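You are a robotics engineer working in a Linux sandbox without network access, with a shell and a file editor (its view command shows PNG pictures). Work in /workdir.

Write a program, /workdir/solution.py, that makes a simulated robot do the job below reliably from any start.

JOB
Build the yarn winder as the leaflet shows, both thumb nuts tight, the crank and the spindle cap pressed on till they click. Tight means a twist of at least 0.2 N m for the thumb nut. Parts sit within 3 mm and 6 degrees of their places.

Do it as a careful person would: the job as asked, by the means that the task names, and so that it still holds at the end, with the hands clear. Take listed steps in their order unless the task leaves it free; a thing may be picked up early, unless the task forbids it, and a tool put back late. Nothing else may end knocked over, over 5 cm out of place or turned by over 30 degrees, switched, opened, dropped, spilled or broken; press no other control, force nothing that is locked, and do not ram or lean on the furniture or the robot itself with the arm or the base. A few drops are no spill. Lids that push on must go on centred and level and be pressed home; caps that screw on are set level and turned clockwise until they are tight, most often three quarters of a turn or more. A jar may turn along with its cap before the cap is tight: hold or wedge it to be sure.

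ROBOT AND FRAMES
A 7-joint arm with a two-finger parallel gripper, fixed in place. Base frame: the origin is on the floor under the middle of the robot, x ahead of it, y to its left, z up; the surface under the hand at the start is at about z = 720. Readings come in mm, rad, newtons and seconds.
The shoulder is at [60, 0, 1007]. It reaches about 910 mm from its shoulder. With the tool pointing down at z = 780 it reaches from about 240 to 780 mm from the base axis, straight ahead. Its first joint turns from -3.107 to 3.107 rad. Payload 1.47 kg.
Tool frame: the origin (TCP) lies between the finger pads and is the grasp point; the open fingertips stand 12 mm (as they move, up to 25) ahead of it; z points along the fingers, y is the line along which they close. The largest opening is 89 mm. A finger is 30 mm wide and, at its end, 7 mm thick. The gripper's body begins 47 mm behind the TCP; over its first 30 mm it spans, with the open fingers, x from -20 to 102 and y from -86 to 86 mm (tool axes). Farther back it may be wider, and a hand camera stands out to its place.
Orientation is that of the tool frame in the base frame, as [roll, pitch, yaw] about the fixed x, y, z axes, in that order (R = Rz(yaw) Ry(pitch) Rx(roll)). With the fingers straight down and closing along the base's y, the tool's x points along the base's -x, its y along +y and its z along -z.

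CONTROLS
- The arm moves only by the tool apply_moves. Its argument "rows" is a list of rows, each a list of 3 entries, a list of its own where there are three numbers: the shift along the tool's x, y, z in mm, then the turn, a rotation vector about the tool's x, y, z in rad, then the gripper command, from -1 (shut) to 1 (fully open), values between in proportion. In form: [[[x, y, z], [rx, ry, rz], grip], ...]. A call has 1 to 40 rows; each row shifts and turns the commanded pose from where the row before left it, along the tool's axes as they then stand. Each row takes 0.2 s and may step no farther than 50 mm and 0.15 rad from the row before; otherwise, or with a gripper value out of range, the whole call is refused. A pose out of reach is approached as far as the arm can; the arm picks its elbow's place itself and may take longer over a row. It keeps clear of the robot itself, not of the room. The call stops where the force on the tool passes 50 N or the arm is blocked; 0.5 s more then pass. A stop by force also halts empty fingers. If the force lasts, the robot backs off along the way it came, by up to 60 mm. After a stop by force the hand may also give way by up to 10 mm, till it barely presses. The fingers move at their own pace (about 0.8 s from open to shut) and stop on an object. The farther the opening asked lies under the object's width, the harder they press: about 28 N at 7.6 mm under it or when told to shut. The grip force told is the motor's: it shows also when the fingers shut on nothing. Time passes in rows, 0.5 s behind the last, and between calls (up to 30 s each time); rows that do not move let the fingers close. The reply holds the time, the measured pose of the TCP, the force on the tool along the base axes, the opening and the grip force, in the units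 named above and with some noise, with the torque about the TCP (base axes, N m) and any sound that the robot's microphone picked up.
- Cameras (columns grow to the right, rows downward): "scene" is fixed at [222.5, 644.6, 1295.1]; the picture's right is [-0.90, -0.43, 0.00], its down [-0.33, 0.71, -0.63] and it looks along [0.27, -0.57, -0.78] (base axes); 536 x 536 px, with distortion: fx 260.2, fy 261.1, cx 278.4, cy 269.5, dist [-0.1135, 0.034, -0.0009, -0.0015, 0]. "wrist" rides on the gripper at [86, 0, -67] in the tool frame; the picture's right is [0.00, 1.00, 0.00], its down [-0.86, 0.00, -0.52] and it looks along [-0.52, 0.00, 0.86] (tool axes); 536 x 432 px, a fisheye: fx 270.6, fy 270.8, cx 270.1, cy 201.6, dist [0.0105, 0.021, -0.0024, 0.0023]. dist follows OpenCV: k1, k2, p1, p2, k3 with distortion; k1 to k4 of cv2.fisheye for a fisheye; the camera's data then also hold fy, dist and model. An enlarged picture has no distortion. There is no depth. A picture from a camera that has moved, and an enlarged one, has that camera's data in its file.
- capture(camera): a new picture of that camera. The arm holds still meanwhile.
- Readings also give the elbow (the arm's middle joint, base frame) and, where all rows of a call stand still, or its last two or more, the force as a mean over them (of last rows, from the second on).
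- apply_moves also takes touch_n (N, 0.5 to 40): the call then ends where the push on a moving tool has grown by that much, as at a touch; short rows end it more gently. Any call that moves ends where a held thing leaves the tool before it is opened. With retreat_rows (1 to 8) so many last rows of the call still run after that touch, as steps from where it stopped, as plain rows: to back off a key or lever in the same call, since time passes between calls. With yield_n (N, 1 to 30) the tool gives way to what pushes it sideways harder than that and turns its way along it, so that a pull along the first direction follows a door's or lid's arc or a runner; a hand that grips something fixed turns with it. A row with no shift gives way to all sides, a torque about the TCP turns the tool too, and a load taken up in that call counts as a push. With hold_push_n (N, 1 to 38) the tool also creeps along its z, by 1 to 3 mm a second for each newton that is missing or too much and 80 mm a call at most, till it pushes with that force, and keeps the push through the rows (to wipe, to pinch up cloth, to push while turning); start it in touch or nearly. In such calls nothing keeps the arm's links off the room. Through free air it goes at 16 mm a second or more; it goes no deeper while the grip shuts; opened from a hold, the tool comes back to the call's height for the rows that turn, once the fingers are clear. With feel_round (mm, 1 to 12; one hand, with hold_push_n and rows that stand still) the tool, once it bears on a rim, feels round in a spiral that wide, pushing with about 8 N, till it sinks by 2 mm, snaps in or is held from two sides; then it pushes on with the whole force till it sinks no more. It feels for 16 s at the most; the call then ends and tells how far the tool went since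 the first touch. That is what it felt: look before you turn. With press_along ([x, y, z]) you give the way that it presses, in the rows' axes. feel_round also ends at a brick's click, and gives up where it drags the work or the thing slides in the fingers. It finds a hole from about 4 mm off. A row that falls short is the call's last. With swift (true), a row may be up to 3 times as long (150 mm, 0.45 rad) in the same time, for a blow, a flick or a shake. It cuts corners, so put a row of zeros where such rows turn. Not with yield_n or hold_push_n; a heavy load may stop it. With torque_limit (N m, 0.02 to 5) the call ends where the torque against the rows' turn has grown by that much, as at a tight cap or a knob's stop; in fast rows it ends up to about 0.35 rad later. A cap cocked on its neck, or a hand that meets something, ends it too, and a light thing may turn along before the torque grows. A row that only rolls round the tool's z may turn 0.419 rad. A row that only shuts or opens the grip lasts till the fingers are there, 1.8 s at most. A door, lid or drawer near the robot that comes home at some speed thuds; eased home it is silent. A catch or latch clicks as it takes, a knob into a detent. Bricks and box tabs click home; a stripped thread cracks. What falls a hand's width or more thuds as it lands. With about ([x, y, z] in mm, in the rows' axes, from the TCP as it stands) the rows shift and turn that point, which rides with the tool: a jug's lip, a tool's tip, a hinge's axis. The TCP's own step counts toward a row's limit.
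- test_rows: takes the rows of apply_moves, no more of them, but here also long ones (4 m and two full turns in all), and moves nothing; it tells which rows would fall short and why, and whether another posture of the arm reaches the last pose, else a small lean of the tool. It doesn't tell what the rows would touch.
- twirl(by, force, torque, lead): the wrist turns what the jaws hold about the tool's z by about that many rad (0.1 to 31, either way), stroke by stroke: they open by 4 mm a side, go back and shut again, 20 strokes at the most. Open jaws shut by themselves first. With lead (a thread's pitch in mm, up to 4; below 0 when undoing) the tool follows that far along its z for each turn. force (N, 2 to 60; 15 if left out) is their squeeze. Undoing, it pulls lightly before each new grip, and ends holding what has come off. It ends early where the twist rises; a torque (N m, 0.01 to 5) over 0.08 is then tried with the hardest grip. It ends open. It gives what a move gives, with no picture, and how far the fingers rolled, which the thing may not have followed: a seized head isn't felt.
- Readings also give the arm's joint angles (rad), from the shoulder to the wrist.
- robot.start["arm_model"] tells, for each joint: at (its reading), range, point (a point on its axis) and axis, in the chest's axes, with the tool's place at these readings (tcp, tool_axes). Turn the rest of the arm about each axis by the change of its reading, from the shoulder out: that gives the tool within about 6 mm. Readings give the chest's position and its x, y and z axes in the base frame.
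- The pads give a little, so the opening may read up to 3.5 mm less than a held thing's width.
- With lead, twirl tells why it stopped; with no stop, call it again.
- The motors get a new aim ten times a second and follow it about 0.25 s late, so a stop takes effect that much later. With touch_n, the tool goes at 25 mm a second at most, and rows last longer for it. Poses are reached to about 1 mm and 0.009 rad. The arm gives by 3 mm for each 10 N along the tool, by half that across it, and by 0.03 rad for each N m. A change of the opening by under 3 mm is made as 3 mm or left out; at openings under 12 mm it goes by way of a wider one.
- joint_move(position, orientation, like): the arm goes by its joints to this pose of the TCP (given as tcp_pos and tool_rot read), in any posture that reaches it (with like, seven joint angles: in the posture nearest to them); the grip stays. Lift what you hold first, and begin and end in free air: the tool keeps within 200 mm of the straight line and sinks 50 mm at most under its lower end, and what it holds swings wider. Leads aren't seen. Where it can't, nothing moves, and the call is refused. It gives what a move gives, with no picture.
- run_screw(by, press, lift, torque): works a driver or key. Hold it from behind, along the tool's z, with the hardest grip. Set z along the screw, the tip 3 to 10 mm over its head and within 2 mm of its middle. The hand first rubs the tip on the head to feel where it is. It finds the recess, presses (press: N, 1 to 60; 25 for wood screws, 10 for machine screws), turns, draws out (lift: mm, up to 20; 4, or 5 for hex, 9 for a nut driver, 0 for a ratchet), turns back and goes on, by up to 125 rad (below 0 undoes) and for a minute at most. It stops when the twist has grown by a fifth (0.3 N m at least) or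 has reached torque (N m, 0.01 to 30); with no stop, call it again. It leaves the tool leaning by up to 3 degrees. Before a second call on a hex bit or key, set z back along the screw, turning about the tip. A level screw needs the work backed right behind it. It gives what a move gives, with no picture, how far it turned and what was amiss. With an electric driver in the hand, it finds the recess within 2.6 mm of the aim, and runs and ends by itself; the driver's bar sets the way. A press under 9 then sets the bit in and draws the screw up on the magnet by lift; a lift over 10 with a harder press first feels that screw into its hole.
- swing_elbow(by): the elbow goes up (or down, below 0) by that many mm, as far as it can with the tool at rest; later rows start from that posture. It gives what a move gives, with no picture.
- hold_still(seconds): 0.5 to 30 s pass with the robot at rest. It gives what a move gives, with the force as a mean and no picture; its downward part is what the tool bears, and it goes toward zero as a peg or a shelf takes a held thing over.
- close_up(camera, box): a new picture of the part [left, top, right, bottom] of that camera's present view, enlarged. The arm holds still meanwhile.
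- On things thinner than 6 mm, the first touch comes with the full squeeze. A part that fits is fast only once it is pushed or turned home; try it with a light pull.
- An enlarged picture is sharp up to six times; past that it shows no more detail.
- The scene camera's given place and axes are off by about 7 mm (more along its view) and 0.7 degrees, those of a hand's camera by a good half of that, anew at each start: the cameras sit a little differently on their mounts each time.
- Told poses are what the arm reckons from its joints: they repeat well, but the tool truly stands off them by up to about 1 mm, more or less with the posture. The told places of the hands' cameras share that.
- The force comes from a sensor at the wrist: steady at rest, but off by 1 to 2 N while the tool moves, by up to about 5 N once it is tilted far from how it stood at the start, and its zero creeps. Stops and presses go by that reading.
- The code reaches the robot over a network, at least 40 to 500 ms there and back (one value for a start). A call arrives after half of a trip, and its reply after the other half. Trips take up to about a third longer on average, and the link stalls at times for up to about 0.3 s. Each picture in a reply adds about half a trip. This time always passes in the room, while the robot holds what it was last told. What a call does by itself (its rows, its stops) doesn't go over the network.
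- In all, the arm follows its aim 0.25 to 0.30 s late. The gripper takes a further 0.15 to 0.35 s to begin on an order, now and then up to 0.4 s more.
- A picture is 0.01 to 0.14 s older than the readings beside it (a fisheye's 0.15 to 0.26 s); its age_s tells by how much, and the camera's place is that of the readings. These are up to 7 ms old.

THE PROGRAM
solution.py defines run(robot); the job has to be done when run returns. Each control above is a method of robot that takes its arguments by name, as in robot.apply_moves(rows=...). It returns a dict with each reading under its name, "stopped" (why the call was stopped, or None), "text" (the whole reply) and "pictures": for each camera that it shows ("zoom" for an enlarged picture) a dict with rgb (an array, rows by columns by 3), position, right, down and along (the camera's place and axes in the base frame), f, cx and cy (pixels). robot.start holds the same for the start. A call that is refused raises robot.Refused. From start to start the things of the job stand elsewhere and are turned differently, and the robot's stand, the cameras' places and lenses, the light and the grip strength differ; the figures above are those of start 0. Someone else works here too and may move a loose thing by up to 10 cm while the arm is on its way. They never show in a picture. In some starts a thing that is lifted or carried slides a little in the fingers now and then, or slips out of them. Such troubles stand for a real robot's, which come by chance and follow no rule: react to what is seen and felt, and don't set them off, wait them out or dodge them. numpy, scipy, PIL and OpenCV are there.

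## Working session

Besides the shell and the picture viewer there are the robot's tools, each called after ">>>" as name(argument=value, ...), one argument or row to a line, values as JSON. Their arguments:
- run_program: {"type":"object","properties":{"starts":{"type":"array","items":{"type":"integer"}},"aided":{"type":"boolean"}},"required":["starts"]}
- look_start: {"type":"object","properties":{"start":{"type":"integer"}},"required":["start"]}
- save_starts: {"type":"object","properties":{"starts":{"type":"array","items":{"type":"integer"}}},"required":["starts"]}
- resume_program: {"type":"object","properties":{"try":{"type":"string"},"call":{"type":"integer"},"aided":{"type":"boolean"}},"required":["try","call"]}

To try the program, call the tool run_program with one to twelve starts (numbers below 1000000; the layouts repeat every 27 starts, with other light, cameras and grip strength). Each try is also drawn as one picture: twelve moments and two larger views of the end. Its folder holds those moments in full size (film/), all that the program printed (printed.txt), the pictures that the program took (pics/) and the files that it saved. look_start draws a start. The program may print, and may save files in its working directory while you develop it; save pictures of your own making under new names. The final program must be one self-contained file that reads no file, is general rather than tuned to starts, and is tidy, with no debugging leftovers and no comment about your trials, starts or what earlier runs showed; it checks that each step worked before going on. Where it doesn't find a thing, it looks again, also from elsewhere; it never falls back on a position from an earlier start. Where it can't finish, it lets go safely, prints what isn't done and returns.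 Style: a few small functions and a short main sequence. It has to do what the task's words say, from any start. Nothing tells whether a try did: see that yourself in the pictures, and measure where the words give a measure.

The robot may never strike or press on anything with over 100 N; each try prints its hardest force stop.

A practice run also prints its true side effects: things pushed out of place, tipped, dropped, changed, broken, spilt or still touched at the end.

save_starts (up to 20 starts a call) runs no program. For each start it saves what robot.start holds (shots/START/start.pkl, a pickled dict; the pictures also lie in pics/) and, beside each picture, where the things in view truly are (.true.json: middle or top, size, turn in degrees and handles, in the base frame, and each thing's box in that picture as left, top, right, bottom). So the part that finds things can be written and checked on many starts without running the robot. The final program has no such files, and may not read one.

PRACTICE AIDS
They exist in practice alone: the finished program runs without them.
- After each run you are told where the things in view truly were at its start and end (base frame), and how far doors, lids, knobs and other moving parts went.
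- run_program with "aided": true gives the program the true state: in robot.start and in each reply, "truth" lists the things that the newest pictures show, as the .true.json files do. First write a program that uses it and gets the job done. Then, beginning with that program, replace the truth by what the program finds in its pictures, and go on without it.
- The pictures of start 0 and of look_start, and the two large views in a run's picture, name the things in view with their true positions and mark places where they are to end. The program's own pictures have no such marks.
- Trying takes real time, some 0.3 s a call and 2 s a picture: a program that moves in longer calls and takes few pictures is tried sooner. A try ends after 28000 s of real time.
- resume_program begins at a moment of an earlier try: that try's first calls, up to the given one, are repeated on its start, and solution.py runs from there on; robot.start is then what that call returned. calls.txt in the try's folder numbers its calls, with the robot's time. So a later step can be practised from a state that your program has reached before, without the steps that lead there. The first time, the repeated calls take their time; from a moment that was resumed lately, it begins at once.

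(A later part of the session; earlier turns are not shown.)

```bash
cd /workdir && cat src/c_vision.py src/d_search.py src/e_arm.py
```

```text
# ---------------------------------------------------------------- pictures

def table_colour(logs, last):
    """The logarithm of the green table's colour in a picture, or the last one known if little of it shows."""
    green = (logs[..., 1] > np.maximum(logs[..., 0] + 0.08, logs[..., 2] + 0.02)) & (logs[..., 1] > 3.3)
    if green.mean() < 0.08 and last is not None:
        return last
    return np.median(logs[green] if green.any() else logs.reshape(-1, 3), 0)


class View:
    """A picture, its camera, and what of the hand stands in front of it."""

    def __init__(self, picture, mount=np.eye(4), cover=(), earlier=None):
        left, _, right = np.linalg.svd(np.c_[picture["right"], picture["down"], picture["along"]])
        self.told = frame(picture["position"], left @ right)
        self.pose = self.told @ mount
        self.focal = np.array([picture["f"], picture.get("fy", picture["f"])])
        self.centre = np.array([picture["cx"], picture["cy"]]) - 0.5
        self.dist, self.fisheye = picture.get("dist"), picture.get("model") == "fisheye"
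        self.rgb, self.cover = np.asarray(picture["rgb"]), list(cover)
        self.size = np.array(self.rgb.shape[1::-1])
        self.tone = cv2.GaussianBlur(np.sqrt(self.rgb.astype(np.float32) + 4), (0, 0), 0.8)
        self.table = table_colour(2 * np.log(self.tone[::3, ::3]), earlier and earlier.table)

    def pixels(self, points):
        """Where points given in the camera's axes show."""
        x, y, z = np.moveaxis(points, -1, 0)
        k, aside = self.dist, np.hypot(x, y) + 1e-9
        if self.fisheye:
            angle = np.arctan2(aside, z)
            scale = angle * np.polyval([*k[::-1], 1], angle ** 2) / aside
            return self.centre + self.focal * np.stack([x * scale, y * scale], -1)
        a, b = x / np.maximum(z, 1e-3), y / np.maximum(z, 1e-3)
        if k is not None:
            square = np.minimum(a * a + b * b, 4)
            scale = np.polyval([k[4], k[1], k[0], 1], square)
            a, b = (a * scale + 2 * k[2] * a * b + k[3] * (square + 2 * a * a),
                    b * scale + 2 * k[3] * a * b + k[2] * (square + 2 * b * b))
        return self.centre + self.focal * np.stack([a, b], -1)

    def project(self, points):
        return self.pixels(carry(inv(self.pose), points))

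    def shows(self, pixels):
        return np.all((pixels > 3) & (pixels < self.size - 4), -1)


def sample(image, pixels):
    pixels = np.clip(pixels, -10, 5000).astype(np.float32)
    return cv2.remap(image, pixels[..., 0], pixels[..., 1], cv2.INTER_LINEAR, borderMode=cv2.BORDER_REPLICATE)


def in_sight(points, eye, things):
    """Which points the eye sees past the things, a list of (shape, pose)."""
    steps = np.r_[np.arange(0.6, 6, 0.6), np.arange(6, 30, 2), np.arange(30, 200, 4)]
    rays = points[:, None] + unit(eye - points)[:, None] * steps[:, None]
    before_eye = steps < norm(eye - points, axis=1)[:, None] - 40
    hidden = np.zeros(len(points), bool)
    for shape, pose in things:
        local = carry(inv(pose), rays)
        for piece in shape:
            hidden |= (piece.holds(local) & before_eye).any(1)
    return ~hidden


def nearest_edges(view, pixels, normals, reach):
    """For each point, the offset along its normal to the best edge, and that edge's weight."""
    offsets = np.arange(-np.ceil(reach) - 1, np.ceil(reach) + 1.1, 0.5)
    along = normals[:, None, ::-1] * (1, -1)
    lines = pixels[:, None] + normals[:, None] * offsets[:, None]
    tone = sum(sample(view.tone, lines + k * along) for k in (-1, 0, 1)) / 3
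    slope = norm(tone[:, 2:] - tone[:, :-2], axis=2)
    before, here, after, offsets = slope[:, :-2], slope[:, 1:-1], slope[:, 2:], offsets[2:-2]
    merit = ((here >= before) & (here > after)) * np.minimum(here, 1.5) * np.exp(-(offsets / reach) ** 2)
    best = np.arange(len(pixels)), merit.argmax(1)
    fine = 0.25 * (before - after)[best] / np.minimum((before - 2 * here + after)[best], -1e-6)
    return offsets[best[1]] + np.clip(fine, -0.5, 0.5), np.clip((here[best] - 0.15) / 0.5, 0, 1) * (merit[best] > 0)


def common_shift(view, pixels, normals, reach):
    """The same for the one shift of the whole outline that lays it best on edges."""
    gap = max(1, reach / 16)
    blurred = cv2.GaussianBlur(view.tone, (0, 0), 0.7 * gap)
    shifts = np.array([s for s in product(np.arange(-16, 17) * gap, repeat=2) if np.hypot(*s) <= reach + 1])
    dx, dy = (sample(cv2.Sobel(blurred, -1, *order, scale=gap / 4), pixels[:, None] + shifts)
              for order in ((1, 0), (0, 1)))
    nx, ny = normals.T[:, :, None, None].astype(np.float32)
    across, along = norm(dx * nx + dy * ny, axis=2), norm(dx * ny - dy * nx, axis=2)
    merit = ((across - along) / (np.hypot(across, along) + 0.6)).mean(0)
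    return normals @ shifts[merit.argmax()], np.ones(len(pixels))


def outline(view, shape, pose, camera, others=()):
    """The shape's edge points that the view shows, with their pixels and normals."""
    seen = inv(camera) @ pose
    points, tangents = joined([piece.edges(inv(seen)[:3, 3]) for piece in shape])
    pixels = view.pixels(carry(seen, points))
    along = unit(view.pixels(carry(seen, points + 0.1 * tangents)) - pixels)
    keep = view.shows(pixels)
    keep[keep] = in_sight(carry(pose, points[keep]), camera[:3, 3], [(shape, pose), *view.cover, *others])
    return points[keep], pixels[keep], along[keep, ::-1] * (-1, 1)


def fit_edges(views, shape, poses, sigma, search, others=()):
    """Adjusts x, of prior spread sigma about 0, till the shape's outline lies on the views' edges.

    poses(x, view) gives the poses of shape and camera. Returns x and the share of the outline found.
    """
    sigma = np.maximum(np.array(sigma, float), 1e-6)
    x, support = np.zeros(len(sigma)), 0.0
    stages = [(common_shift, search)] * (search > 1.5)
    stages += [(nearest_edges, mm) for mm in (7, 5, 4, 3, 2.2, 1.6, 1.1, 0.7, 0.5) if mm <= max(search / 2, 1.6)]
    for finder, mm in stages:
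        blocks = []
        for view in views:
            pose, camera = poses(x, view)
            points, pixels, normals = outline(view, shape, pose, camera, others)
            if len(points) < 8:
                continue
            scale = view.focal[0] / np.median(norm(carry(pose, points) - camera[:3, 3], axis=1))
            offsets, weights = finder(view, pixels, normals, max(2, mm * scale))
            moved = [view.pixels(carry(inv(c) @ p, points)) for p, c in (poses(x + d, view) for d in np.diag(sigma / 100))]
            slopes = ((np.array(moved) - pixels) * normals).sum(2).T * 100
            blocks.append(np.c_[offsets, slopes, weights] / np.r_[[max(scale, 2)] * (len(x) + 1), 1])
        if not blocks:
            return x, 0.0
        rows = np.vstack(blocks)
        offsets, slopes, strength, change = rows[:, 0], rows[:, 1:-1], rows[:, -1], np.zeros(len(x))
        for k in range(6):
            width = max(0.15, (2 * mm if finder is common_shift else mm / 2) * 0.7 ** k)
            weights = strength / (1 + ((offsets - slopes @ change) / width) ** 2) ** 2 / 0.4 ** 2
            change = np.linalg.solve(slopes.T * weights @ slopes + np.eye(len(x)), slopes.T * weights @ offsets - x / sigma)
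        x = x + change * sigma
        support = np.mean(strength * (abs(offsets - slopes @ change) < 0.3))
    return x, support


def least_support(view, shape, pose, others):
    """The share of the outline that is found, for the direction in which it is found least."""
    points, pixels, normals = outline(view, shape, pose, view.pose, others)
    if len(points) < 8:
        return 0.0
    scale = max(view.focal[0] / norm((pose - view.pose)[:3, 3]), 2)
    offsets, weights = nearest_edges(view, pixels, normals, max(2, scale))
    facing = (normals @ circle(1, 0, count=16)[0][:8, :2].T) ** 4
    return np.min((weights * (abs(offsets) < 0.6 * scale)) @ facing / (facing.sum(0) + 1))


def fit_pose(views, shape, guess, sigma, search=0, others=()):
    """The shape's pose near guess; sigma holds the freedom along and about its own axes."""
    x, support = fit_edges(views, shape, lambda x, view: (guess @ nudge(x), view.pose), sigma, search, others)
    return guess @ nudge(x), support


# ---------------------------------------------------------------- searching by colour

# Hue (degrees) and its spread, then the ranges of saturation and of brightness against the table's.
COLOURS = {
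    "red": (-3, 14, (0.55, 3), (-1, 2)), "blue": (132, 22, (0.25, 3), (-1, 2)),
    "tan": (-58, 13, (0.22, 0.7), (0.15, 2)), "brown": (-42, 15, (0.2, 0.9), (-1.2, 0.4)),
    "yellow": (-80, 10, (0.85, 3), (-0.8, 2)), "brass": (-77, 11, (0.45, 1.4), (-0.6, 2)),
    "purple": (58, 25, (0.3, 3), (-1.2, 2)), "orange": (-48, 13, (0.62, 3), (-0.5, 2)),
    "black": (0, 1e4, (-1, 0.1), (-4, -0.25)), "grey": (0, 1e4, (-1, 0.1), (-0.5, 3)),
    "glare": (0, 1e4, (-1, 0.22), (0.9, 4)), "table": (-140, 35, (0.085, 0.33), (-1.6, 0.7))}


def within(value, limits, softness):
    return np.clip(np.minimum(value - limits[0], limits[1] - value) / softness + 0.5, 0, 1)


@lru_cache(maxsize=16)
def tints(view):
    """Hue, saturation and brightness of each pixel, with the green table as the measure."""
    logs = np.log(cv2.GaussianBlur(view.rgb.astype(np.float32), (0, 0), 0.8) + 4) - view.table
    red, green, blue = np.moveaxis(logs, -1, 0)
    chroma = (red - green - 0.13) + 1j * (blue - green - 0.11)
    return np.angle(chroma), abs(chroma), logs.max(-1)


@lru_cache(maxsize=64)
def likeness(view, colour):
    hue, saturation, brightness = tints(view)
    middle, width, saturations, brightnesses = COLOURS[colour]
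    like = (np.exp(-(wrap(hue - middle * DEG) / (1.5 * width * DEG)) ** 4) * within(brightness, brightnesses, 0.2)
            * within(saturation, saturations, 0.05 + 0.15 * saturation)).astype(np.float32)
    return np.maximum(like, 0.85 * likeness(view, "glare")) if colour == "brass" else like


class Grid:
    """Square cells over the table."""

    def __init__(self, centre, half, cell=2.0):
        self.cell, self.count = cell, 2 * int(half / cell) + 1
        self.corner = np.array(centre[:2]) - cell * (self.count // 2)
        self.places = self.corner + cell * np.moveaxis(np.indices((self.count, self.count)), 0, -1)

    def cells(self, points):
        index = np.clip(np.rint((points[..., :2] - self.corner) / self.cell).astype(int), 0, self.count - 1)
        return index[..., 0], index[..., 1]

    def level(self, height):
        return np.dstack([self.places, np.full((self.count, self.count), TABLE + height)])


def uncovered(view, things=()):
    """1 where the picture shows neither the hand nor one of the things, else 0."""
    mask = np.ones(view.rgb.shape[:2], np.float32)
    for shape, pose in (*view.cover, *things):
        for piece in shape:
            points = carry(inv(view.pose) @ pose, skin((piece,), 8))
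            points = points[(points[:, 2] > 0) & (norm(points, axis=1) > 40)]
            if len(points) > 2:
                cv2.fillConvexPoly(mask, cv2.convexHull(np.clip(view.pixels(points), -2000, 2000).astype(np.int32)), 0)
    mask[[0, -1]] = mask[:, [0, -1]] = 0
    return cv2.erode(mask, np.ones((7, 7)))


class Scan:
    """What some views show of level slices over a grid."""

    def __init__(self, views, grid, things=()):
        self.views, self.grid = views, grid
        self.masks = [uncovered(view, things) for view in views]
        self.pixels = lru_cache(maxsize=None)(
            lambda height: [view.project(grid.level(height)).astype(np.float32) for view in views])
        self.slice = lru_cache(maxsize=None)(self.mean_likeness)

    def per_view(self, colour, height):
        """For each view, the likeness to the colour and whether it sees the cell at all."""
        pixels = self.pixels(height)
        return (np.array([sample(likeness(view, colour), at) for view, at in zip(self.views, pixels)]),
                np.array([sample(mask, at) for mask, at in zip(self.masks, pixels)]))

    def mean_likeness(self, colour, height):
        like, seen = self.per_view(colour, height)
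        return (like * seen).sum(0) / np.maximum(seen.sum(0), 1)

    def scores(self, shape, attitude):
        """For each cell, how well the shape's colours show there, and not round about."""
        total = np.zeros((self.grid.count,) * 2, np.float32)
        for colour, points, weight in probes(shape, attitude):
            for point in points:
                layer = self.slice(colour, 8 * int(np.clip(point[2], 0, 150) // 8) + 4)
                total += weight / len(points) * np.roll(layer, np.rint(-point[:2] / self.grid.cell).astype(int), (0, 1))
        return total

    def best(self, shape, attitudes, prior=1.0):
        """Yields (score, pose) for the places where the shape may stand, the likeliest first."""
        scores = np.array([self.scores(shape, attitude) for attitude in attitudes])
        top = scores.max(0) * prior
        while top.max() > 0.2:
            cell = np.unravel_index(top.argmax(), top.shape)
            yield top[cell], shift(*self.grid.places[cell], TABLE) @ attitudes[scores[:, cell[0], cell[1]].argmax()]
            top[norm(self.grid.places - self.grid.places[cell], axis=2) < 25] = 0


def probes(shape, attitude):
    """Yields (colour, points, weight): points just within the shape, then points just round it."""
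    colours = sorted({piece.colour for piece in shape} - {None})
    for colour in colours:
        points = carry(attitude, skin(tuple(piece for piece in shape if piece.colour == colour), 3))
        rim = cv2.convexHull(points[:, :2].astype(np.float32))[:, 0]
        points = points[np.random.default_rng(0).choice(len(points), 300)]
        outward = np.c_[unit(points[:, :2] - rim.mean(0)), np.zeros(len(points))]
        around = points + 7 * outward
        around = around[[cv2.pointPolygonTest(rim, tuple(point[:2]), True) < -4 for point in around]]
        yield colour, (points - 3 * outward)[:50], 1 / len(colours)
        yield colour, around[:40], -1 / len(colours)


def turned(attitude, count):
    return [turn(z=2 * np.pi * k / count) @ attitude for k in range(count)]


# ---------------------------------------------------------------- the arm

UPPER_ARM, FOREARM = 297.7, 351.2


class Slipped(Trouble):
    """The part has left the fingers."""


def wrist_for(pose):
    flange = pose[:3, 3] - 246.8 * pose[:3, 2]
    inward = SHOULDER - flange
    return flange + 76 * unit(inward - (inward @ pose[:3, 2]) * pose[:3, 2])


def stretch(pose):
    """The distance from shoulder to wrist that a pose needs."""
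    return norm(wrist_for(pose) - SHOULDER)


def elbow_for(pose):
    """The highest place that the elbow can take at this pose."""
    way, far = unit(wrist_for(pose) - SHOULDER), stretch(pose)
    along = np.clip((UPPER_ARM ** 2 - FOREARM ** 2 + far ** 2) / (2 * far), -UPPER_ARM, UPPER_ARM)
    return SHOULDER + along * way + np.sqrt(UPPER_ARM ** 2 - along ** 2) * unit(Z - way[2] * way)


def wrist_bend(pose):
    """The sine of the hand's downward bend against the forearm; the wrist flips over at zero."""
    wrist = wrist_for(pose)
    across = unit(np.cross(Z, wrist - SHOULDER))
    return pose[:3, 2] @ carry(turn(*across * 102.7 * DEG), unit(wrist - elbow_for(pose)))


def eased(pose, bend):
    """The pose with so much less lean that the wrist keeps this bend."""
    while wrist_bend(pose) < bend and lean_of(pose) > 0:
        pose = pose @ turn(y=-2 * DEG)
    return pose


def forearm_at(pose):
    """Points round the wrist and the forearm, with the elbow up."""
    ball = np.vstack([circle(72 * np.cos(angle), -72 * np.sin(angle), count=16)[0] for angle in (0, 0.6, 1.2)])
    return (np.linspace(wrist_for(pose), elbow_for(pose), 16)[:12, None] + ball).reshape(-1, 3)


def twist(pose):
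    """Roughly the angle of the last joint in the usual posture."""
    return wrap(bearing(pose[:3, 3]) - heading_of(pose))


def between(start, goal, pace=1.0):
    """Poses a row apart from start to goal; the wrist turns the way that its last joint allows."""
    swing = wrap(bearing(goal[:3, 3]) - bearing(start[:3, 3])) - twist(goal) + twist(start)
    if abs(wrap(swing)) < 0.5 and abs(swing) > np.pi and min(abs(twist(start)), abs(twist(goal))) > 2.95:
        swing = wrap(swing)
    rest, way = step_of(inv(start) @ turn(z=-swing) @ goal)[3:], goal[:3, 3] - start[:3, 3]
    count = max(1, int(np.ceil(max(norm(way) / 40, (abs(swing) + norm(rest)) / 0.14) / pace)))
    return [frame(start[:3, 3] + way * k, (turn(z=swing * k) @ start @ turn(*rest * k))[:3, :3])
            for k in np.arange(1, count + 1) / count]


class Arm:
    def __init__(self, robot):
        self.robot, self.opening, self.mount = robot, OPEN, np.eye(4)
        self.part, self.held, self.part_width = None, None, 0.0     # the part in the hand, and its pose there
        self.clicked = False
        self.note(robot.start)
        self.aim, self.settled, self.landings = self.pose, True, 0
        self.lens = self.wide = View(robot.start["pictures"]["wrist"])
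        self.camera = inv(self.pose) @ self.lens.told

    def note(self, reply):
        self.reply, self.width = reply, reply["grip_width"]
        self.clicked |= any(sound in str(reply.get("heard")) for sound in ("snap", "click"))
        self.pose = frame(reply["tcp_pos"], Rotation.from_euler("xyz", reply["tool_rot"]).as_matrix())

    def check_hold(self):
        gone = self.width < max(self.part_width - 6, self.part_width / 2) or "left the tool" in str(self.reply["stopped"])
        if self.part and gone:
            raise Slipped("it slipped from the fingers")

    def rows(self, poses):
        steps = [step_of(inv(a) @ b) for a, b in zip([self.aim, *poses], poses)]
        return [[step[:3].tolist(), step[3:].tolist(), 2 * self.opening / OPEN - 1] for step in steps]

    def follow(self, poses, **options):
        """Moves through the poses; tells whether the last one was reached with no stop.

        The robot doesn't tell its commanded pose, so aim is drawn toward where free moves land.
        """
        self.settled, start = False, self.aim
        for k in range(0, len(poses), 40):
            self.note(self.robot.apply_moves(rows=self.rows(poses[k:k + 40]), **options))
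            self.aim = poses[k:k + 40][-1]
            miss = step_of(inv(self.aim) @ self.pose)
            if self.reply["stopped"] or "hold_push_n" in options or norm(miss[:3]) > 6 or norm(miss[3:]) > 0.06:
                self.aim_here()
                self.check_hold()
                return False
        self.check_hold()
        if not options and norm(step_of(inv(start) @ self.aim) * (1, 1, 1, 30, 30, 30)) > 15:
            self.landings += 1
            self.aim = self.aim @ nudge(miss * max(1 / (self.landings + 0.5), 0.25))
        return True

    def aim_here(self):
        self.aim, self.landings = self.pose, 0

    def line(self, goal, pace=1.0, **options):
        return self.follow(between(self.aim, goal, pace), **options)

    def settle(self, goal):
        """Rises to the goal's height, goes over to it, and takes out a miss that is more than the usual scatter."""
        level = shift(z=goal[2, 3] - self.aim[2, 3]) @ self.aim
        self.follow([*between(self.aim, level), *between(level, goal)])
        for _ in range(2):
            if norm(step_of(inv(goal) @ self.pose) * (1, 1, 0, 70, 70, 70)) > 0.8:
                self.aim = self.pose
                self.line(goal)

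    def can_follow(self, poses):
        return not self.robot.test_rows(rows=self.rows(poses)).get("would fall short")

    def take_posture(self, goal):
        """Goes by the joints to a pose in free air, with the elbow up."""
        usual = [bearing(goal[:3, 3]), 0, 0, 1.9, 0, 1.2, twist(goal)]
        angles = Rotation.from_matrix(goal[:3, :3]).as_euler("xyz")
        self.note(self.robot.joint_move(position=goal[:3, 3].tolist(), orientation=angles.tolist(),
                                        like=[float(angle) for angle in usual]))
        self.aim, self.settled, self.landings = goal, False, 0

    def tangled(self):
        joints = self.reply["joint angles"]
        return abs(joints[2]) > 1.9 or abs(joints[4]) > 2 or abs(wrap(joints[6] - twist(self.pose))) > 2

    def raise_elbow(self):
        sag = elbow_for(self.pose)[2] - self.reply["elbow"][2]
        if sag > 40:
            self.note(self.robot.swing_elbow(by=float(sag)))
            self.settled = False

    def push(self, force, poses=(), **options):
        """Bears straight down with this force, at rest or through the poses."""
        self.follow(poses or [self.aim] * 10, hold_push_n=force, press_along=(-self.aim[2, :3]).tolist(), **options)

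    def set_fingers(self, opening):
        self.opening = float(np.clip(opening, 0, OPEN))
        self.follow([self.aim])

    def rest(self):
        if not self.settled:
            self.note(self.robot.hold_still(seconds=0.5))
            self.settled = True

    def look(self, target=None, field=None):
        """The wrist camera's view, enlarged to a field round a target if one is given."""
        self.rest()
        cover = [(hand_shape(round(self.width), round(fingertip(self.width))), self.pose)]
        if target is None:
            self.wide = View(self.robot.capture(camera="wrist")["pictures"]["wrist"], self.mount, cover, self.wide)
            return self.wide
        target = carry(inv(self.pose @ self.camera @ self.mount), target)
        half = np.clip(self.lens.focal[0] * field / norm(target) / 2, 30, 210)
        centre = np.clip(self.lens.pixels(target), half, self.lens.size - half)
        box = [int(value) for value in (*(centre - half), *(centre + half))]
        return View(self.robot.close_up(camera="wrist", box=box)["pictures"]["zoom"], self.mount, cover, self.wide)

    def viewpoint(self, target, distance, heading, lean):
        """The pose of the tool from which its camera looks straight at the target."""
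        camera = tool((0, 0, 0), heading, lean) @ self.camera
        return tool(target - distance * camera[:3, 2] - camera[:3, 3], heading, lean)
```

```bash
cd /workdir && cat src/f_room.py src/g_plan.py
```

```text
# ---------------------------------------------------------------- the room

def grown(image, mm, cell):
    size = 2 * int(round(mm / cell)) + 1
    return cv2.dilate(image, cv2.getStructuringElement(cv2.MORPH_ELLIPSE, (size, size)))


def distance_to(mask, cell):
    return cell * cv2.distanceTransform((~mask).astype(np.uint8), cv2.DIST_L2, 5)


def blobs(mask, least):
    """The connected parts of a mask that have at least so many cells."""
    _, labels, stats, _ = cv2.connectedComponentsWithStats(mask.astype(np.uint8))
    return mask & (stats[labels, cv2.CC_STAT_AREA] >= least)


class Room:
    """The table's walls, the known things on it, and a height for whatever else stands there."""

    def __init__(self, base):
        self.base, self.grid = base, Grid(base[:3, 3], 500)
        self.things = {"base": (BASE, base)}
        self.handled, self.dropped, self.fast = set(), set(), set()
        self.walls, self.top, self.hidden, self.bulky, self.clutter = [], None, None, None, None

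    def measure(self, scan):
        like, seen = scan.per_view("table", 0)
        green = cv2.morphologyEx(((like * seen).max(0) > 0.6).astype(np.uint8), cv2.MORPH_OPEN, np.ones((4, 4)))
        green = blobs(green > 0, 3000)
        hull = cv2.convexHull(np.argwhere(green)[:, ::-1].astype(np.int32))
        self.top = cv2.fillConvexPoly(np.zeros(green.shape, np.uint8), hull, 1) > 0
        self.hidden = ~green & (distance_to(~self.top, self.grid.cell) > 16)
        thick = distance_to(distance_to(~self.hidden, self.grid.cell) > 65, self.grid.cell) < 95
        self.bulky = self.hidden & thick
        corners = self.grid.places[tuple(cv2.approxPolyDP(hull, 2.5, True)[:, 0, ::-1].T)]
        self.walls = []
        for a, b in zip(corners, np.roll(corners, 1, 0)):
            inward = unit(np.array([a[1] - b[1], b[0] - a[0], 0]))
            inward *= np.sign(inward[:2] @ (self.base[:2, 3] - a))
            if norm(b - a) > 220 and inward[:2] @ (SHOULDER[:2] - a) > 100:
                self.walls.append((inward, inward[:2] @ a - 5))

    def relief(self, things):
        heights = np.zeros(self.grid.places.shape[:2], np.float32)
        for shape, pose in things:
            points = carry(pose, skin(shape, 1.5))
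            np.maximum.at(heights, self.grid.cells(points), points[:, 2] - TABLE)
        return heights

    def note(self, part, pose):
        """Notes where a part is; one that sits in its holder tells the holder's place too."""
        self.things[part], level = (part.shape, pose), pose[2, 2] > 0.99
        if self.clutter is not None:
            self.clutter[(distance_to(self.relief([(part.shape, pose)]) > 0, self.grid.cell) < 12) & ~self.bulky] = 0
        if part is BRIDGE and level and abs(pose[2, 3] - TABLE - 10) < 1:
            self.things["rest"] = BRIDGE_REST, shift(z=-10) @ pose
        if part in GUIDES and level and abs(pose[2, 3] - TABLE - 8) < 1 and not self.covers(pose):
            ways = [pose @ turn(z=angle) @ inv(GUIDE_SOCKETS[part]) for angle in (0, np.pi)]
            last = self.things.get("block", (None, ways[0]))[1]
            self.things["block"] = GUIDE_BLOCK, max(ways, key=lambda way: way[:3, 0] @ last[:3, 0])

    def covers(self, pose):
        """Whether the pose is over the base."""
        return bool(BASE[0].holds((inv(self.base) @ pose)[:3, 3] * (1, 1, 0) + Z))

    def others(self, *left_out):
        return [thing for key, thing in self.things.items() if key not in left_out]

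    def size_up_clutter(self, views):
        """Small unknown things count as 45 mm high; big ones rise toward the back, like the leaflet."""
        unexplained = Scan(views, self.grid, self.others()).per_view("table", 0)[1].max(0) > 0.9
        known = distance_to(self.relief(self.others()) > 1, self.grid.cell)
        unknown = self.hidden & (known > 3) & (self.bulky | blobs(self.hidden & unexplained & (known > 8), 25))
        self.clutter, behind = 45 * unknown.astype(np.float32), unknown & self.bulky
        for depth in range(0, 96, 4):
            behind = behind & np.roll(unknown, np.rint(self.base[:2, 1] * depth / self.grid.cell).astype(int), (0, 1))
            self.clutter = np.maximum(self.clutter, behind * np.float32(2.8 * (depth + 4)))


def with_arm(pose, body):
    return np.vstack([carry(pose, body), forearm_at(pose)])


class Space:
    """Tells how near points come to the walls and to the given things."""

    def __init__(self, room, things, clutter=True):
        self.grid, self.walls = room.grid, room.walls
        heights = np.maximum(room.relief(things), room.clutter * clutter)
        self.maps = {mm: TABLE + grown(heights, mm, self.grid.cell) for mm in (2, 6, 12, 22)}

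    def depth(self, points, margin):
        """How far the points lie under the things' tops, with the things widened by the margin."""
        return (self.maps[margin][self.grid.cells(points)] - points[:, 2]).max()

    def wall_gap(self, points):
        return min([(points @ inward).min() - offset for inward, offset in self.walls], default=np.inf)

    def risk(self, points):
        gap = self.wall_gap(points)
        for margin, risk in ((12, 0), (6, 1), (2, 4)):
            if gap > margin + 2 and self.depth(points, margin) < -0.9:
                return risk
        return np.inf

    def freed(self, pose, body):
        """The pose drawn in from the walls and from the arm's limit, and raised clear of all things."""
        start = pose
        for _ in range(3):
            inward = unit((SHOULDER - pose[:3, 3]) * (1, 1, 0))
            pose = shift(*inward * 1.15 * max(stretch(pose) - 641, 0)) @ pose
            for inward, offset in self.walls:
                pose = shift(*inward * max(20 + offset - (with_arm(pose, body) @ inward).min(), 0)) @ pose
            pose = shift(z=max(self.depth(with_arm(pose, body), 22) + 20, start[2, 3] - pose[2, 3])) @ pose
        return pose

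    def route(self, start, goal, body):
        """Poses that carry the body from over start to over goal, rising once and sinking once."""
        bend = min(wrist_bend(start), wrist_bend(goal), 0.6) - 0.03
        poses = [self.freed(eased(pose, bend), body) for pose in (start, *between(start, goal))]
        needed = np.array([pose[2, 3] for pose in poses])
        needed[1:-1] = np.max([needed[:-2], needed[1:-1], needed[2:]], 0)
        heights = np.minimum(np.maximum.accumulate(needed), np.maximum.accumulate(needed[::-1])[::-1])
        return [shift(z=height - pose[2, 3]) @ pose for pose, height in zip(poses, heights)]


@lru_cache(maxsize=None)
def hand_points(opening, width):
    """The hand's surface at this opening, with the fingers as long as they get in closing to width."""
    return skin(hand_shape(opening, max(fingertip(opening), fingertip(width))), 5)


def hand_at(pose, opening, width):
    """These points at a pose; those far from the fingertips are set lower, as they are less well known."""
    points = hand_points(opening, width)
    return carry(pose, points) + np.outer(0.05 * np.minimum(points[:, 2] - 10, 0), Z)


def limb_at(pose, opening, width):
    return np.vstack([hand_at(pose, opening, width), forearm_at(pose)])


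# ---------------------------------------------------------------- choosing a grasp

# Where a thing may meet the pads: across them, and back from their tips.
ASIDES, DEPTHS = (0, -7, 7, -12, 12), (18, 15, 13, 11.5, 10.5, 9.5, 8.5, 7, 5.5, 4.2, 3.2)


@dataclass
class Plan:
    cost: float
    width: float
    opening: float          # of the fingers as they come down
    pick: np.ndarray        # the tool's pose as it takes the part
    place: np.ndarray       # and as it puts it down


def opening_for(width):
    return min(width + 15, OPEN)


def workable(pose):
    """Whether the hand leans no farther than it can over a table."""
    return -51 * DEG < lean_of(pose) < 81 * DEG and abs(pose[2, 1]) < 0.45


def awkwardness(pose):
    if not workable(pose) or abs(twist(pose)) > 2.85:
        return np.inf
    lean, bend = lean_of(pose), wrist_bend(pose)
    reach = max(stretch(pose), stretch(shift(z=50) @ pose))
    if reach > 643 or bend < 0.15:
        return np.inf
    leaning = 4 * lean ** 2 + 2 * abs(lean) + 3 * max(-lean, 0) + 60 * pose[2, 1] ** 2
    return leaning + 0.25 * twist(pose) ** 2 + max(reach - 625, 0) / 10 + 10 * max(0.35 - bend, 0)


def play(aside, depth, lean):
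    """How far a thing that meets the pads there can slide down before it is out of them."""
    return min(depth / np.cos(lean), (16 + np.sign(lean) * aside) / max(abs(np.sin(lean)), 0.01))


def grasps(room, part, grips, poses):
    """Yields (cost, width, the tool's pose in the part's frame) for the deepest grasps
    that keep the hand off the part and off the table at each of the part's poses."""
    spaces = [Space(room, [(part.shape, pose)], False) for pose in poses]
    sides = (1,) if part.turns > 1 and all(pose[2, 2] > 0.99 for pose in poses) else (1, -1)
    for rank, (point, line, width) in enumerate(grips):
        ahead = -Z if line[2] == 0 else X
        for side, angle, aside in product(sides, range(0, 360, 10), ASIDES):
            axes = frame(point, np.c_[np.cross(side * line, ahead), side * line, ahead]) @ turn(y=angle * DEG)
            if not all(workable(pose @ axes) for pose in poses):
                continue
            options = ((depth, axes @ shift(-aside, 0, depth - fingertip(width))) for depth in DEPTHS)
            free = (option for option in options if all(
                space.depth(hand_at(pose @ option[1], opening_for(width), width), 2) < -1.2
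                for pose, space in zip(poses, spaces)))
            for depth, grasp in islice(free, 0, 7, 2):
                hold = np.mean([40 / play(aside, depth, lean_of(pose @ axes)) for pose in poses])
                yield min(rank, 2) + hold + aside ** 2 / 80, width, grasp


def easiest(poses, grasp, width, space, openings=()):
    """Of the part's poses, each given as (cost, pose), the one where this grasp is easiest.

    Gives the cost, the tool's pose and the opening; narrower openings than the usual one may be offered.
    """
    best = np.inf, None, None
    for cost, k in sorted((cost + awkwardness(pose @ grasp), k) for k, (cost, pose) in enumerate(poses)):
        for extra, opening in zip((0, 3), (opening_for(width), *openings)):
            if cost + extra < best[0]:
                total = cost + extra + space.risk(limb_at(poses[k][1] @ grasp, opening, width))
                best = min(best, (total, poses[k][1] @ grasp, opening), key=lambda entry: entry[0])
    return best


def plans(room, part, grips, goals):
    """Ways to take the part from where it lies to one of the goals, (cost, pose), the best first.

    A turned part that has fallen over is planned for as if it were rolled till its y is level.
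    """
    here, space, found = room.things[part][1], Space(room, room.others(part)), []
    over = part.turns > 1 and abs(here[2, 2]) < 0.99
    roll = turn(z=-np.arctan2(here[2, 1], -here[2, 0]) * over)
    starts = [(0, here @ roll @ turn(z=2 * np.pi * k / part.turns)) for k in range(part.turns)]
    goals = [(cost, pose @ roll if pose[2, 2] > 0.99 else pose) for cost, pose in goals]
    sides = [starts[0][1], starts[0][1] @ turn(z=np.pi)][:1 + (part.turns > 1 and here[2, 2] < 0.99)]
    options = [option for side in sides for option in grasps(room, part, grips, (side, goals[0][1]))]
    for cost, width, grasp in sorted(options, key=lambda option: option[0] + 6 * lean_of(goals[0][1] @ option[2]) ** 2):
        limit = found[-1].cost if len(found) > 5 else np.inf
        if cost < limit:
            taking, pick, opening = easiest(starts, grasp, width, space, [min(width + 6, OPEN)])
            if cost + taking < limit:
                putting, place, _ = easiest(goals, grasp, width, space)
                found += [Plan(cost + taking + putting, width, opening, pick, place)] * (place is not None)
                found = sorted(found, key=lambda plan: plan.cost)[:6]
    return found
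```

```bash
cd /workdir && cat src/h_bench.py
```

```text
# ---------------------------------------------------------------- finding things

UPRIGHT = np.eye(4)
CRANK_LYING = [shift(z=12) @ turn(x=4.2 * DEG) @ turn(y=side * 92 * DEG) for side in (-1, 1)]
GUIDE_STAND = (*GUIDE_BLOCK, *[Rod([(24, 8), (56, 8)], colour, x) for colour, x in (("purple", 30), ("orange", -30))])


def resting(part, rotation):
    """The part turned so, with its lowest point at zero."""
    return shift(z=-carry(rotation, skin(part.shape, 2))[:, 2].min()) @ rotation


def laid_out(part):
    """The attitudes in which the part may be laid out."""
    if part is CRANK:
        return [*CRANK_LYING, UPRIGHT]
    return [shift(z=10)] if part is BRIDGE else [shift(z=8)] if part in GUIDES else [UPRIGHT]


def fallen(part):
    """The attitudes in which it may come to rest after a fall, the most upright first."""
    if part is CRANK:
        return [UPRIGHT, *CRANK_LYING]
    return [UPRIGHT] * (part not in GUIDES) + [resting(part, turn(y=tilt * DEG)) for tilt in part.tilts]


def all_turns(part, attitudes):
    """These attitudes, in all the turns about the vertical that differ in their colours."""
    count = 72 if part is BRIDGE else 36 if part is CRANK else 24
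    return [way for attitude in attitudes
            for way in turned(attitude, count if part.turns == 1 or abs(attitude[2, 2]) < 0.99 else 1)]


def calibrate(arm, views, base, searches):
    """Fits the base's pose and the wrist camera's mount together; gives the pose and the fit's support."""
    for search in searches:
        base = shift(z=TABLE - base[2, 3]) @ base
        x, support = fit_edges(views, BASE, lambda x, view: (base @ nudge(x), view.told @ arm.mount @ nudge(x[6:])),
                               [8, 8, 0.4, 0, 0, 0.05, 4, 4, 6, 0.01, 0.01, 0.01], search)
        base, arm.mount = base @ nudge(x), arm.mount @ nudge(x[6:])
    return base, support


def table_bearing(robot):
    """The way from the shoulder to the middle of the table within reach."""
    scan = Scan([View(robot.start["pictures"]["scene"])], Grid(SHOULDER, 700, 10))
    green = (scan.slice("table", 0) > 0.6) & (norm(scan.grid.places - SHOULDER[:2], axis=2) < 700)
    if green.sum() < 200:
        raise Trouble("the table is not in sight")
    return bearing(np.median(scan.grid.places[green], 0))


def find_base(arm):
    ahead = table_bearing(arm.robot)
    for swing in (0, -20, 20):
        way = ahead + swing * DEG
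        view = arm.viewpoint((*SHOULDER[:2] + 520 * np.array([np.cos(way), np.sin(way)]), TABLE), 480, way, 28 * DEG)
        if swing == 0:
            spot = view[:3, 3] - 80 * np.array([np.cos(way), np.sin(way), 0])
            arm.line(frame(spot, (turn(z=way - bearing(arm.pose[:3, 3])) @ arm.pose)[:3, :3]))
            arm.take_posture(tool(spot, way))
        arm.line(view)
        wide = arm.look()
        for score, guess in islice(Scan([wide], Grid(view[:3, 3], 450, 4)).best(BASE, turned(UPRIGHT, 60)), 1):
            if score > 0.62:
                return fit_pose([wide], BASE, guess, [8, 8, 6, 0, 0, 0.06], 14)[0]
    raise Trouble("the base is not in sight")


def overview(arm, base, enlarged=True):
    """Wide views of the table and enlarged ones of the base, from three sides and high above all things."""
    wide, near = [], []
    for x, y, distance, swing, lean in ((-20, -60, 430, 0, 28), (-90, -20, 410, 90, 18), (130, -40, 410, -90, 18)):
        target = carry(base, (x, y, 0))
        arm.line(arm.viewpoint(target, distance, bearing(target) + swing * DEG, lean * DEG))
        wide.append(arm.look())
        near += [arm.look(carry(base, (22, 0, 22)), 370)] if enlarged else []
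    return wide, near


def likeliest(room, scan, shape, ways, left_out=(), prior=1.0):
    """Yields (score, pose) for free places of the table where the shape seems to be."""
    free = room.top & ~room.bulky & (grown(room.relief(room.others(*left_out)), 6, room.grid.cell) < 1)
    far = norm(scan.grid.places - room.base[:2, 3], axis=2)
    return scan.best(shape, ways, free[room.grid.cells(scan.grid.places)] * prior * np.clip(1.6 - far / 500, 0, 1))


def take_stock(room, views):
    """Finds the loose parts, the most distinct first, and then what else stands about."""
    scan = Scan(views, room.grid)
    room.measure(scan)
    for _, pose in islice(likeliest(room, scan, GUIDE_STAND, turned(UPRIGHT, 60)), 1):
        room.note(GUIDES[0], pose @ GUIDE_SOCKETS[GUIDES[0]])
        room.note(GUIDES[1], pose @ GUIDE_SOCKETS[GUIDES[1]])
    for part in (RED, BLUE, PLATTER, CONE, SPINDLE, BRIDGE, CRANK, *NUTS, CAP):
        for _, pose in islice(likeliest(room, scan, part.shape, all_turns(part, laid_out(part))), 1):
            room.note(part, pose)
    room.size_up_clutter(views)


def survey(arm):
    base = find_base(arm)
    wide, near = overview(arm, base)
    base, support = calibrate(arm, near, base, (14, 14, 8, 3))
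    if support < 0.45:
        raise Trouble("the base does not look as it should")
    for view in wide:
        view.pose = view.told @ arm.mount
    room = Room(base)
    take_stock(room, wide)
    for x, swing in ((-40, 140), (90, 60), (-30, -50), (80, -140)):
        target = carry(base, (x, 0, 22))
        if approach(arm, room, arm.viewpoint(target, 240, bearing(target) - swing * DEG, 0)):
            near.append(arm.look(target, 240))
    room.base = calibrate(arm, near, base, (3, 0))[0]
    room.things["base"] = BASE, room.base
    return room


def body(arm):
    """Points of the hand, and of the part that it holds, in the tool's frame."""
    points = hand_points(int(max(arm.width, arm.opening)), 20)
    return np.vstack([points, carry(arm.held, skin(arm.part.shape, 4))]) if arm.part else points


def approach(arm, room, goal):
    """Travels over all things to the nearest free pose above the goal."""
    route = Space(room, room.others()).route(arm.aim, goal, body(arm))
    lifted = shift(z=route[0][2, 3] - arm.aim[2, 3]) @ arm.aim
    if lifted[2, 3] > arm.aim[2, 3] + 1:
        arm.line(lifted)
    arrived = arm.follow([pose for a, b in zip([arm.aim, *route], route) for pose in between(a, b, 1.05)])
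    arm.raise_elbow()
    return arrived


def untangle(arm, room):
    """Brings the arm back to its usual posture, high over the base."""
    approach(arm, room, shift(z=60) @ arm.aim)
    arm.line(shift(z=max(TABLE + 380 - arm.aim[2, 3], 0)) @ arm.aim)
    way = bearing(room.base[:3, 3])
    arm.take_posture(tool((*SHOULDER[:2] + 400 * np.array([np.cos(way), np.sin(way)]), TABLE + 380), way))


def inspect(arm, room, target, unlike=()):
    """Takes the camera to where it looks down on the target, from another side than the given views."""
    if arm.tangled():
        untangle(arm, room)
    space, best = Space(room, room.others()), (np.inf, None)
    for swing, lean in product(range(-90, 91, 30), (0, 14, 28, 40)):
        wish = arm.viewpoint(target, 270, bearing(target) + swing * DEG, lean * DEG)
        pose = space.freed(wish, body(arm))
        cost = (norm(pose[:3, 3] - wish[:3, 3]) + abs(lean - 20) + 15 * abs(twist(pose) - twist(arm.aim))
                + abs(swing) / 6 + 400 * max(0.35 - wrist_bend(pose), 0)
                + sum(max(170 - norm((pose @ arm.camera - view.pose)[:3, 3]), 0) for view in unlike))
        best = min(best, (cost, pose), key=lambda entry: entry[0])
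    approach(arm, room, best[1])


@lru_cache(maxsize=None)
def extent(part):
    points = skin(part.shape, 4)
    return (points.min(0) + points.max(0)) / 2, norm(np.ptp(points, axis=0))


def middle(part, pose):
    return carry(pose, extent(part)[0])


def about(part, pose, step):
    """The pose shifted, and turned about the part's middle, along the base frame's axes."""
    centre = middle(part, pose)
    return shift(*centre) @ nudge(step) @ shift(*-centre) @ pose


def overlap(part, pose, things):
    """The share of the part's surface, away from its bore, that would lie deep within the things."""
    points = skin(part.shape, 3)
    points = carry(pose, points[np.hypot(points[:, 0], points[:, 1]) > 5.5])
    return np.any([piece.holds(carry(inv(place), points), 1.5) for shape, place in things for piece in shape], 0).mean()


def in_colour(view, part, pose, things):
    """The share of the part's coloured face that the view shows, past the things, in its colour."""
    shown, eye = [], view.pose[:3, 3]
    for piece in [piece for piece in part.shape if piece.colour]:
        points = carry(pose, skin((piece,), max(2.5, extent(part)[1] / 25)))
        points = points[in_sight(points, eye, [(part.shape, pose)])]
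        if len(points):
            pixels = view.project(points)
            like = sample(likeness(view, piece.colour), pixels[None])[0]
            shown += list(like * view.shows(pixels) * in_sight(points, eye, [*view.cover, *things]))
    return np.mean(shown) if shown else 0.0


def credit(views, part, pose, things, support):
    """The fit's support, cut down if most of the part would be hidden or if it would lie within a thing.

    Two views also have to show its colour, and its outline all round.
    """
    seen, whole = (sum(len(outline(view, part.shape, pose, view.pose, cover)[0]) for view in views)
                   for cover in (things, ()))
    shares = [seen / (0.45 * whole + 1)]
    if part in SQUAT:
        shares.append(1.2 - 15 * overlap(part, pose, things))
    if len(views) > 1:
        colour = np.sqrt(np.prod([in_colour(view, part, pose, things) + 0.02 for view in views]))
        all_round = np.mean([least_support(view, part.shape, pose, things) for view in views])
        support, shares = (support + all_round) / 2, shares + [colour / 0.16, all_round / 0.42]
    return support * np.prod(np.clip(shares, 0.3, 1))


def fit_part(views, room, part, guess, search, sink=0.1, tilt=0.0):
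    """Fits a resting part, which may lie higher or lower by about sink and lean by about tilt."""
    spin, others = 0 if part.round and abs(guess[2, 2]) > 0.99 else 0.1, room.others(part)
    x, support = fit_edges(views, part.shape, lambda x, view: (about(part, guess, x), view.pose),
                           [5, 5, sink, tilt, tilt, spin], search, others)
    pose = about(part, guess, x)
    return pose, credit(views, part, pose, others, support)


def best_fit(views, room, part, guesses, search, **freedom):
    best = max((fit_part(views, room, part, guess, search, **freedom) for guess in guesses), key=lambda fit: fit[1])
    return max(best, fit_part(views, room, part, best[0], search, **freedom), key=lambda fit: fit[1])


def level_or_askew(views, room, part, guesses, search, sinks, tilt):
    """Fits the part as resting level, unless a tilted pose explains the views clearly better."""
    level = best_fit(views, room, part, guesses, search, sink=sinks[0])
    askew = best_fit(views, room, part, [level[0]] if level[1] > 0.5 else guesses, search, sink=sinks[1], tilt=tilt)
    return askew if askew[1] > level[1] + 0.08 else level


def close_look(arm, part, pose, margin=30):
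    return arm.look(middle(part, pose), 0.85 * extent(part)[1] + margin)


def spins(part, pose):
    """The turns that a part's colours leave open."""
    if part is CRANK:
        return [about(part, pose, (0, 0, 0, 0, 0, angle * DEG)) for angle in (0, -4, 4)]
    count, period = (1, 0) if part.round else (2, 2) if part is BRIDGE else (3, 2 / part.turns)
    count *= 2 if part in GUIDES else 1
    return [pose @ turn(z=np.pi * period * k / count) for k in range(count)]


def as_left(arm, room, part):
    """The part's pose, if it is where the hand left it; on the base it is looked at from two sides."""
    last = room.things[part][1]
    views = [close_look(arm, part, last)]
    if room.covers(last):
        inspect(arm, room, middle(part, last), views)
        views.append(close_look(arm, part, last))
    pose, support = level_or_askew(views, room, part, spins(part, last), 3, [3 * room.covers(last)] * 2, 0.05)
    return pose if support > 0.37 else None


def surroundings(arm, place, radius):
    """A wide view's scan round a place, and weights that favour the cells near it."""
    scan = Scan([arm.look()], Grid(place, radius + 130))
    far = norm(scan.grid.places - place[:2], axis=2)
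    return scan, np.clip(1 - far / 600, 0, 1) * (far < radius)


def as_laid_out(arm, room, part):
    """The pose of an untouched part, at or near the place where it was last seen."""
    scan, prior = surroundings(arm, room.things[part][1][:3, 3], 150)
    holder = "rest" if part is BRIDGE else "block" if part in GUIDES else None
    for _, guess in islice(likeliest(room, scan, part.shape, all_turns(part, laid_out(part)), (part, holder), prior), 2):
        pose, support = best_fit([close_look(arm, part, guess)], room, part, spins(part, guess), 7)
        if support > 0.35:
            return pose
    return None


def perches(room, scan, part, attitudes, prior):
    """Poses in which the part may lie in these attitudes, on the table or on the work, the likeliest first."""
    cells, relief, found = room.grid.cells(scan.grid.places), room.relief(room.others(part, "rest")), []
    possible = room.top & (room.clutter < (1 if part in room.handled else 46))
    nearby = grown(relief, 12, room.grid.cell)
    for level in (0, 12, 22, 35, 46):
        spots = (possible & (relief < level + 3) & (nearby > level - 3))[cells] * prior
        if spots.sum() > 10:
            found += islice(scan.best(part.shape, [shift(z=level) @ way for way in attitudes], spots), 3)
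    return [pose for _, pose in sorted(found, key=lambda entry: -entry[0])]


def variants(part, pose):
    """Other attitudes at the same place, which a fit from this pose would miss."""
    if part.round:
        ways = [way for tilt, count in ((0, 1), (30, 6), (60, 8), (90, 10), (120, 8), (150, 6), (180, 1))
                for way in turned(turn(y=tilt * DEG), count)]
        return [shift(*middle(part, pose) - middle(part, way)) @ way for way in ways]
    leaning = [about(part, pose, (0, 0, 3, *angle * way[:3, 0])) for angle in (0.2, 0.5) for way in turned(UPRIGHT, 6)]
    return spins(part, pose) + leaning


def explain(views, room, part, guess):
    """Tries all the ways in which the part may lie near the guess; gives the best pose and its support."""
    centre, guesses = middle(part, guess), [guess]
    scan = Scan(views, Grid(centre, 200))
    prior = norm(scan.grid.places - centre[:2], axis=2) < 30 + extent(part)[1] / 2
    for attitude in fallen(part) + laid_out(part)[:part is BRIDGE or part in GUIDES]:
        ways = all_turns(part, [attitude])
        for sector in np.array_split(ways, min(4, len(ways))):
            guesses += perches(room, scan, part, list(sector), prior)[:1]
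    best = level_or_askew(views, room, part, [spun for way in guesses for spun in spins(part, way)], 10, (0.1, 8), 0.25)
    for _ in range(3):
        if best[1] < 0.02 or best[1] > 0.62 and part is not CAP:
            break
        again = best_fit(views, room, part, variants(part, best[0]), 8, sink=8, tilt=0.25)
        if again[1] < 1.06 * best[1]:
            break
        best = again
    return best


def identify(arm, room, part, guess):
    """Looks at a place from two sides to tell whether, and how, the part lies there.

    If it seems to lie off the middle of the views, it is looked at anew.
    """
    for _ in range(2):
        views, centre = [], middle(part, guess)
        for _ in range(2):
            inspect(arm, room, centre, views)
            views.append(close_look(arm, part, guess, 80))
        guess, support = explain(views, room, part, guess)
        if not 0.08 < support < 0.62 or norm(middle(part, guess) - centre) < 25:
            break
    return guess, support


def open_wide(arm, room):
    """Lifts the empty hand to where it has room, and opens it so that the fingers hide little."""
    arm.line(Space(room, room.others()).freed(arm.aim, hand_points(int(OPEN), 20)))
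    arm.set_fingers(OPEN)


def best_identified(arm, room, part, guesses, least):
    """Identifies the guesses' places in turn, till the part is beyond doubt; a twin's place is left out."""
    tried, best = [pose[:2, 3] for other, (_, pose) in room.things.items() if other in NUTS and other is not part], (None, least)
    for guess in guesses:
        if best[1] < 0.5 and all(norm(middle(part, guess)[:2] - place) > 20 for place in tried):
            best = max(best, identify(arm, room, part, guess), key=lambda fit: fit[1])
            tried.append(middle(part, guess)[:2])
    return best[0]


def as_fallen(arm, room, part):
    """The part's pose, however it lies near the place where it left the hand."""
    open_wide(arm, room)
    scan, prior = surroundings(arm, room.things[part][1][:3, 3], 180)
    guesses = perches(room, scan, part, all_turns(part, fallen(part) + laid_out(part)), prior)
    return best_identified(arm, room, part, guesses[:2], 0.5)


def anywhere(arm, room, part):
    """Searches the whole table for a part that has fallen or was not seen."""
    last = room.things.pop(part, (None, room.base))[1]
    last = last if part in room.handled else room.base
    untangle(arm, room)
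    arm.set_fingers(OPEN)
    scan = Scan(overview(arm, room.base, False)[0], Grid(room.base[:3, 3], 480, 3))
    prior = np.clip(1 - norm(scan.grid.places - last[:2, 3], axis=2) / 1200, 0, 1)
    guesses = perches(room, scan, part, all_turns(part, fallen(part) + laid_out(part)), prior)[:6]
    return best_identified(arm, room, part, [last] * (part in room.handled and room.covers(last)) + guesses, 0.36)


def locate(arm, room, part):
    """Looks for the part where it is expected, and then farther afield."""
    searches = [anywhere]
    if part in room.things:
        inspect(arm, room, middle(part, room.things[part][1]))
        searches[:0] = [as_fallen] if part in room.dropped else [as_left, as_fallen] if part in room.handled else [as_laid_out]
    for search in searches:
        pose = search(arm, room, part)
        if pose is not None:
            room.dropped.discard(part)
            return room.note(part, pose)
    raise Trouble("it is nowhere to be seen")
```

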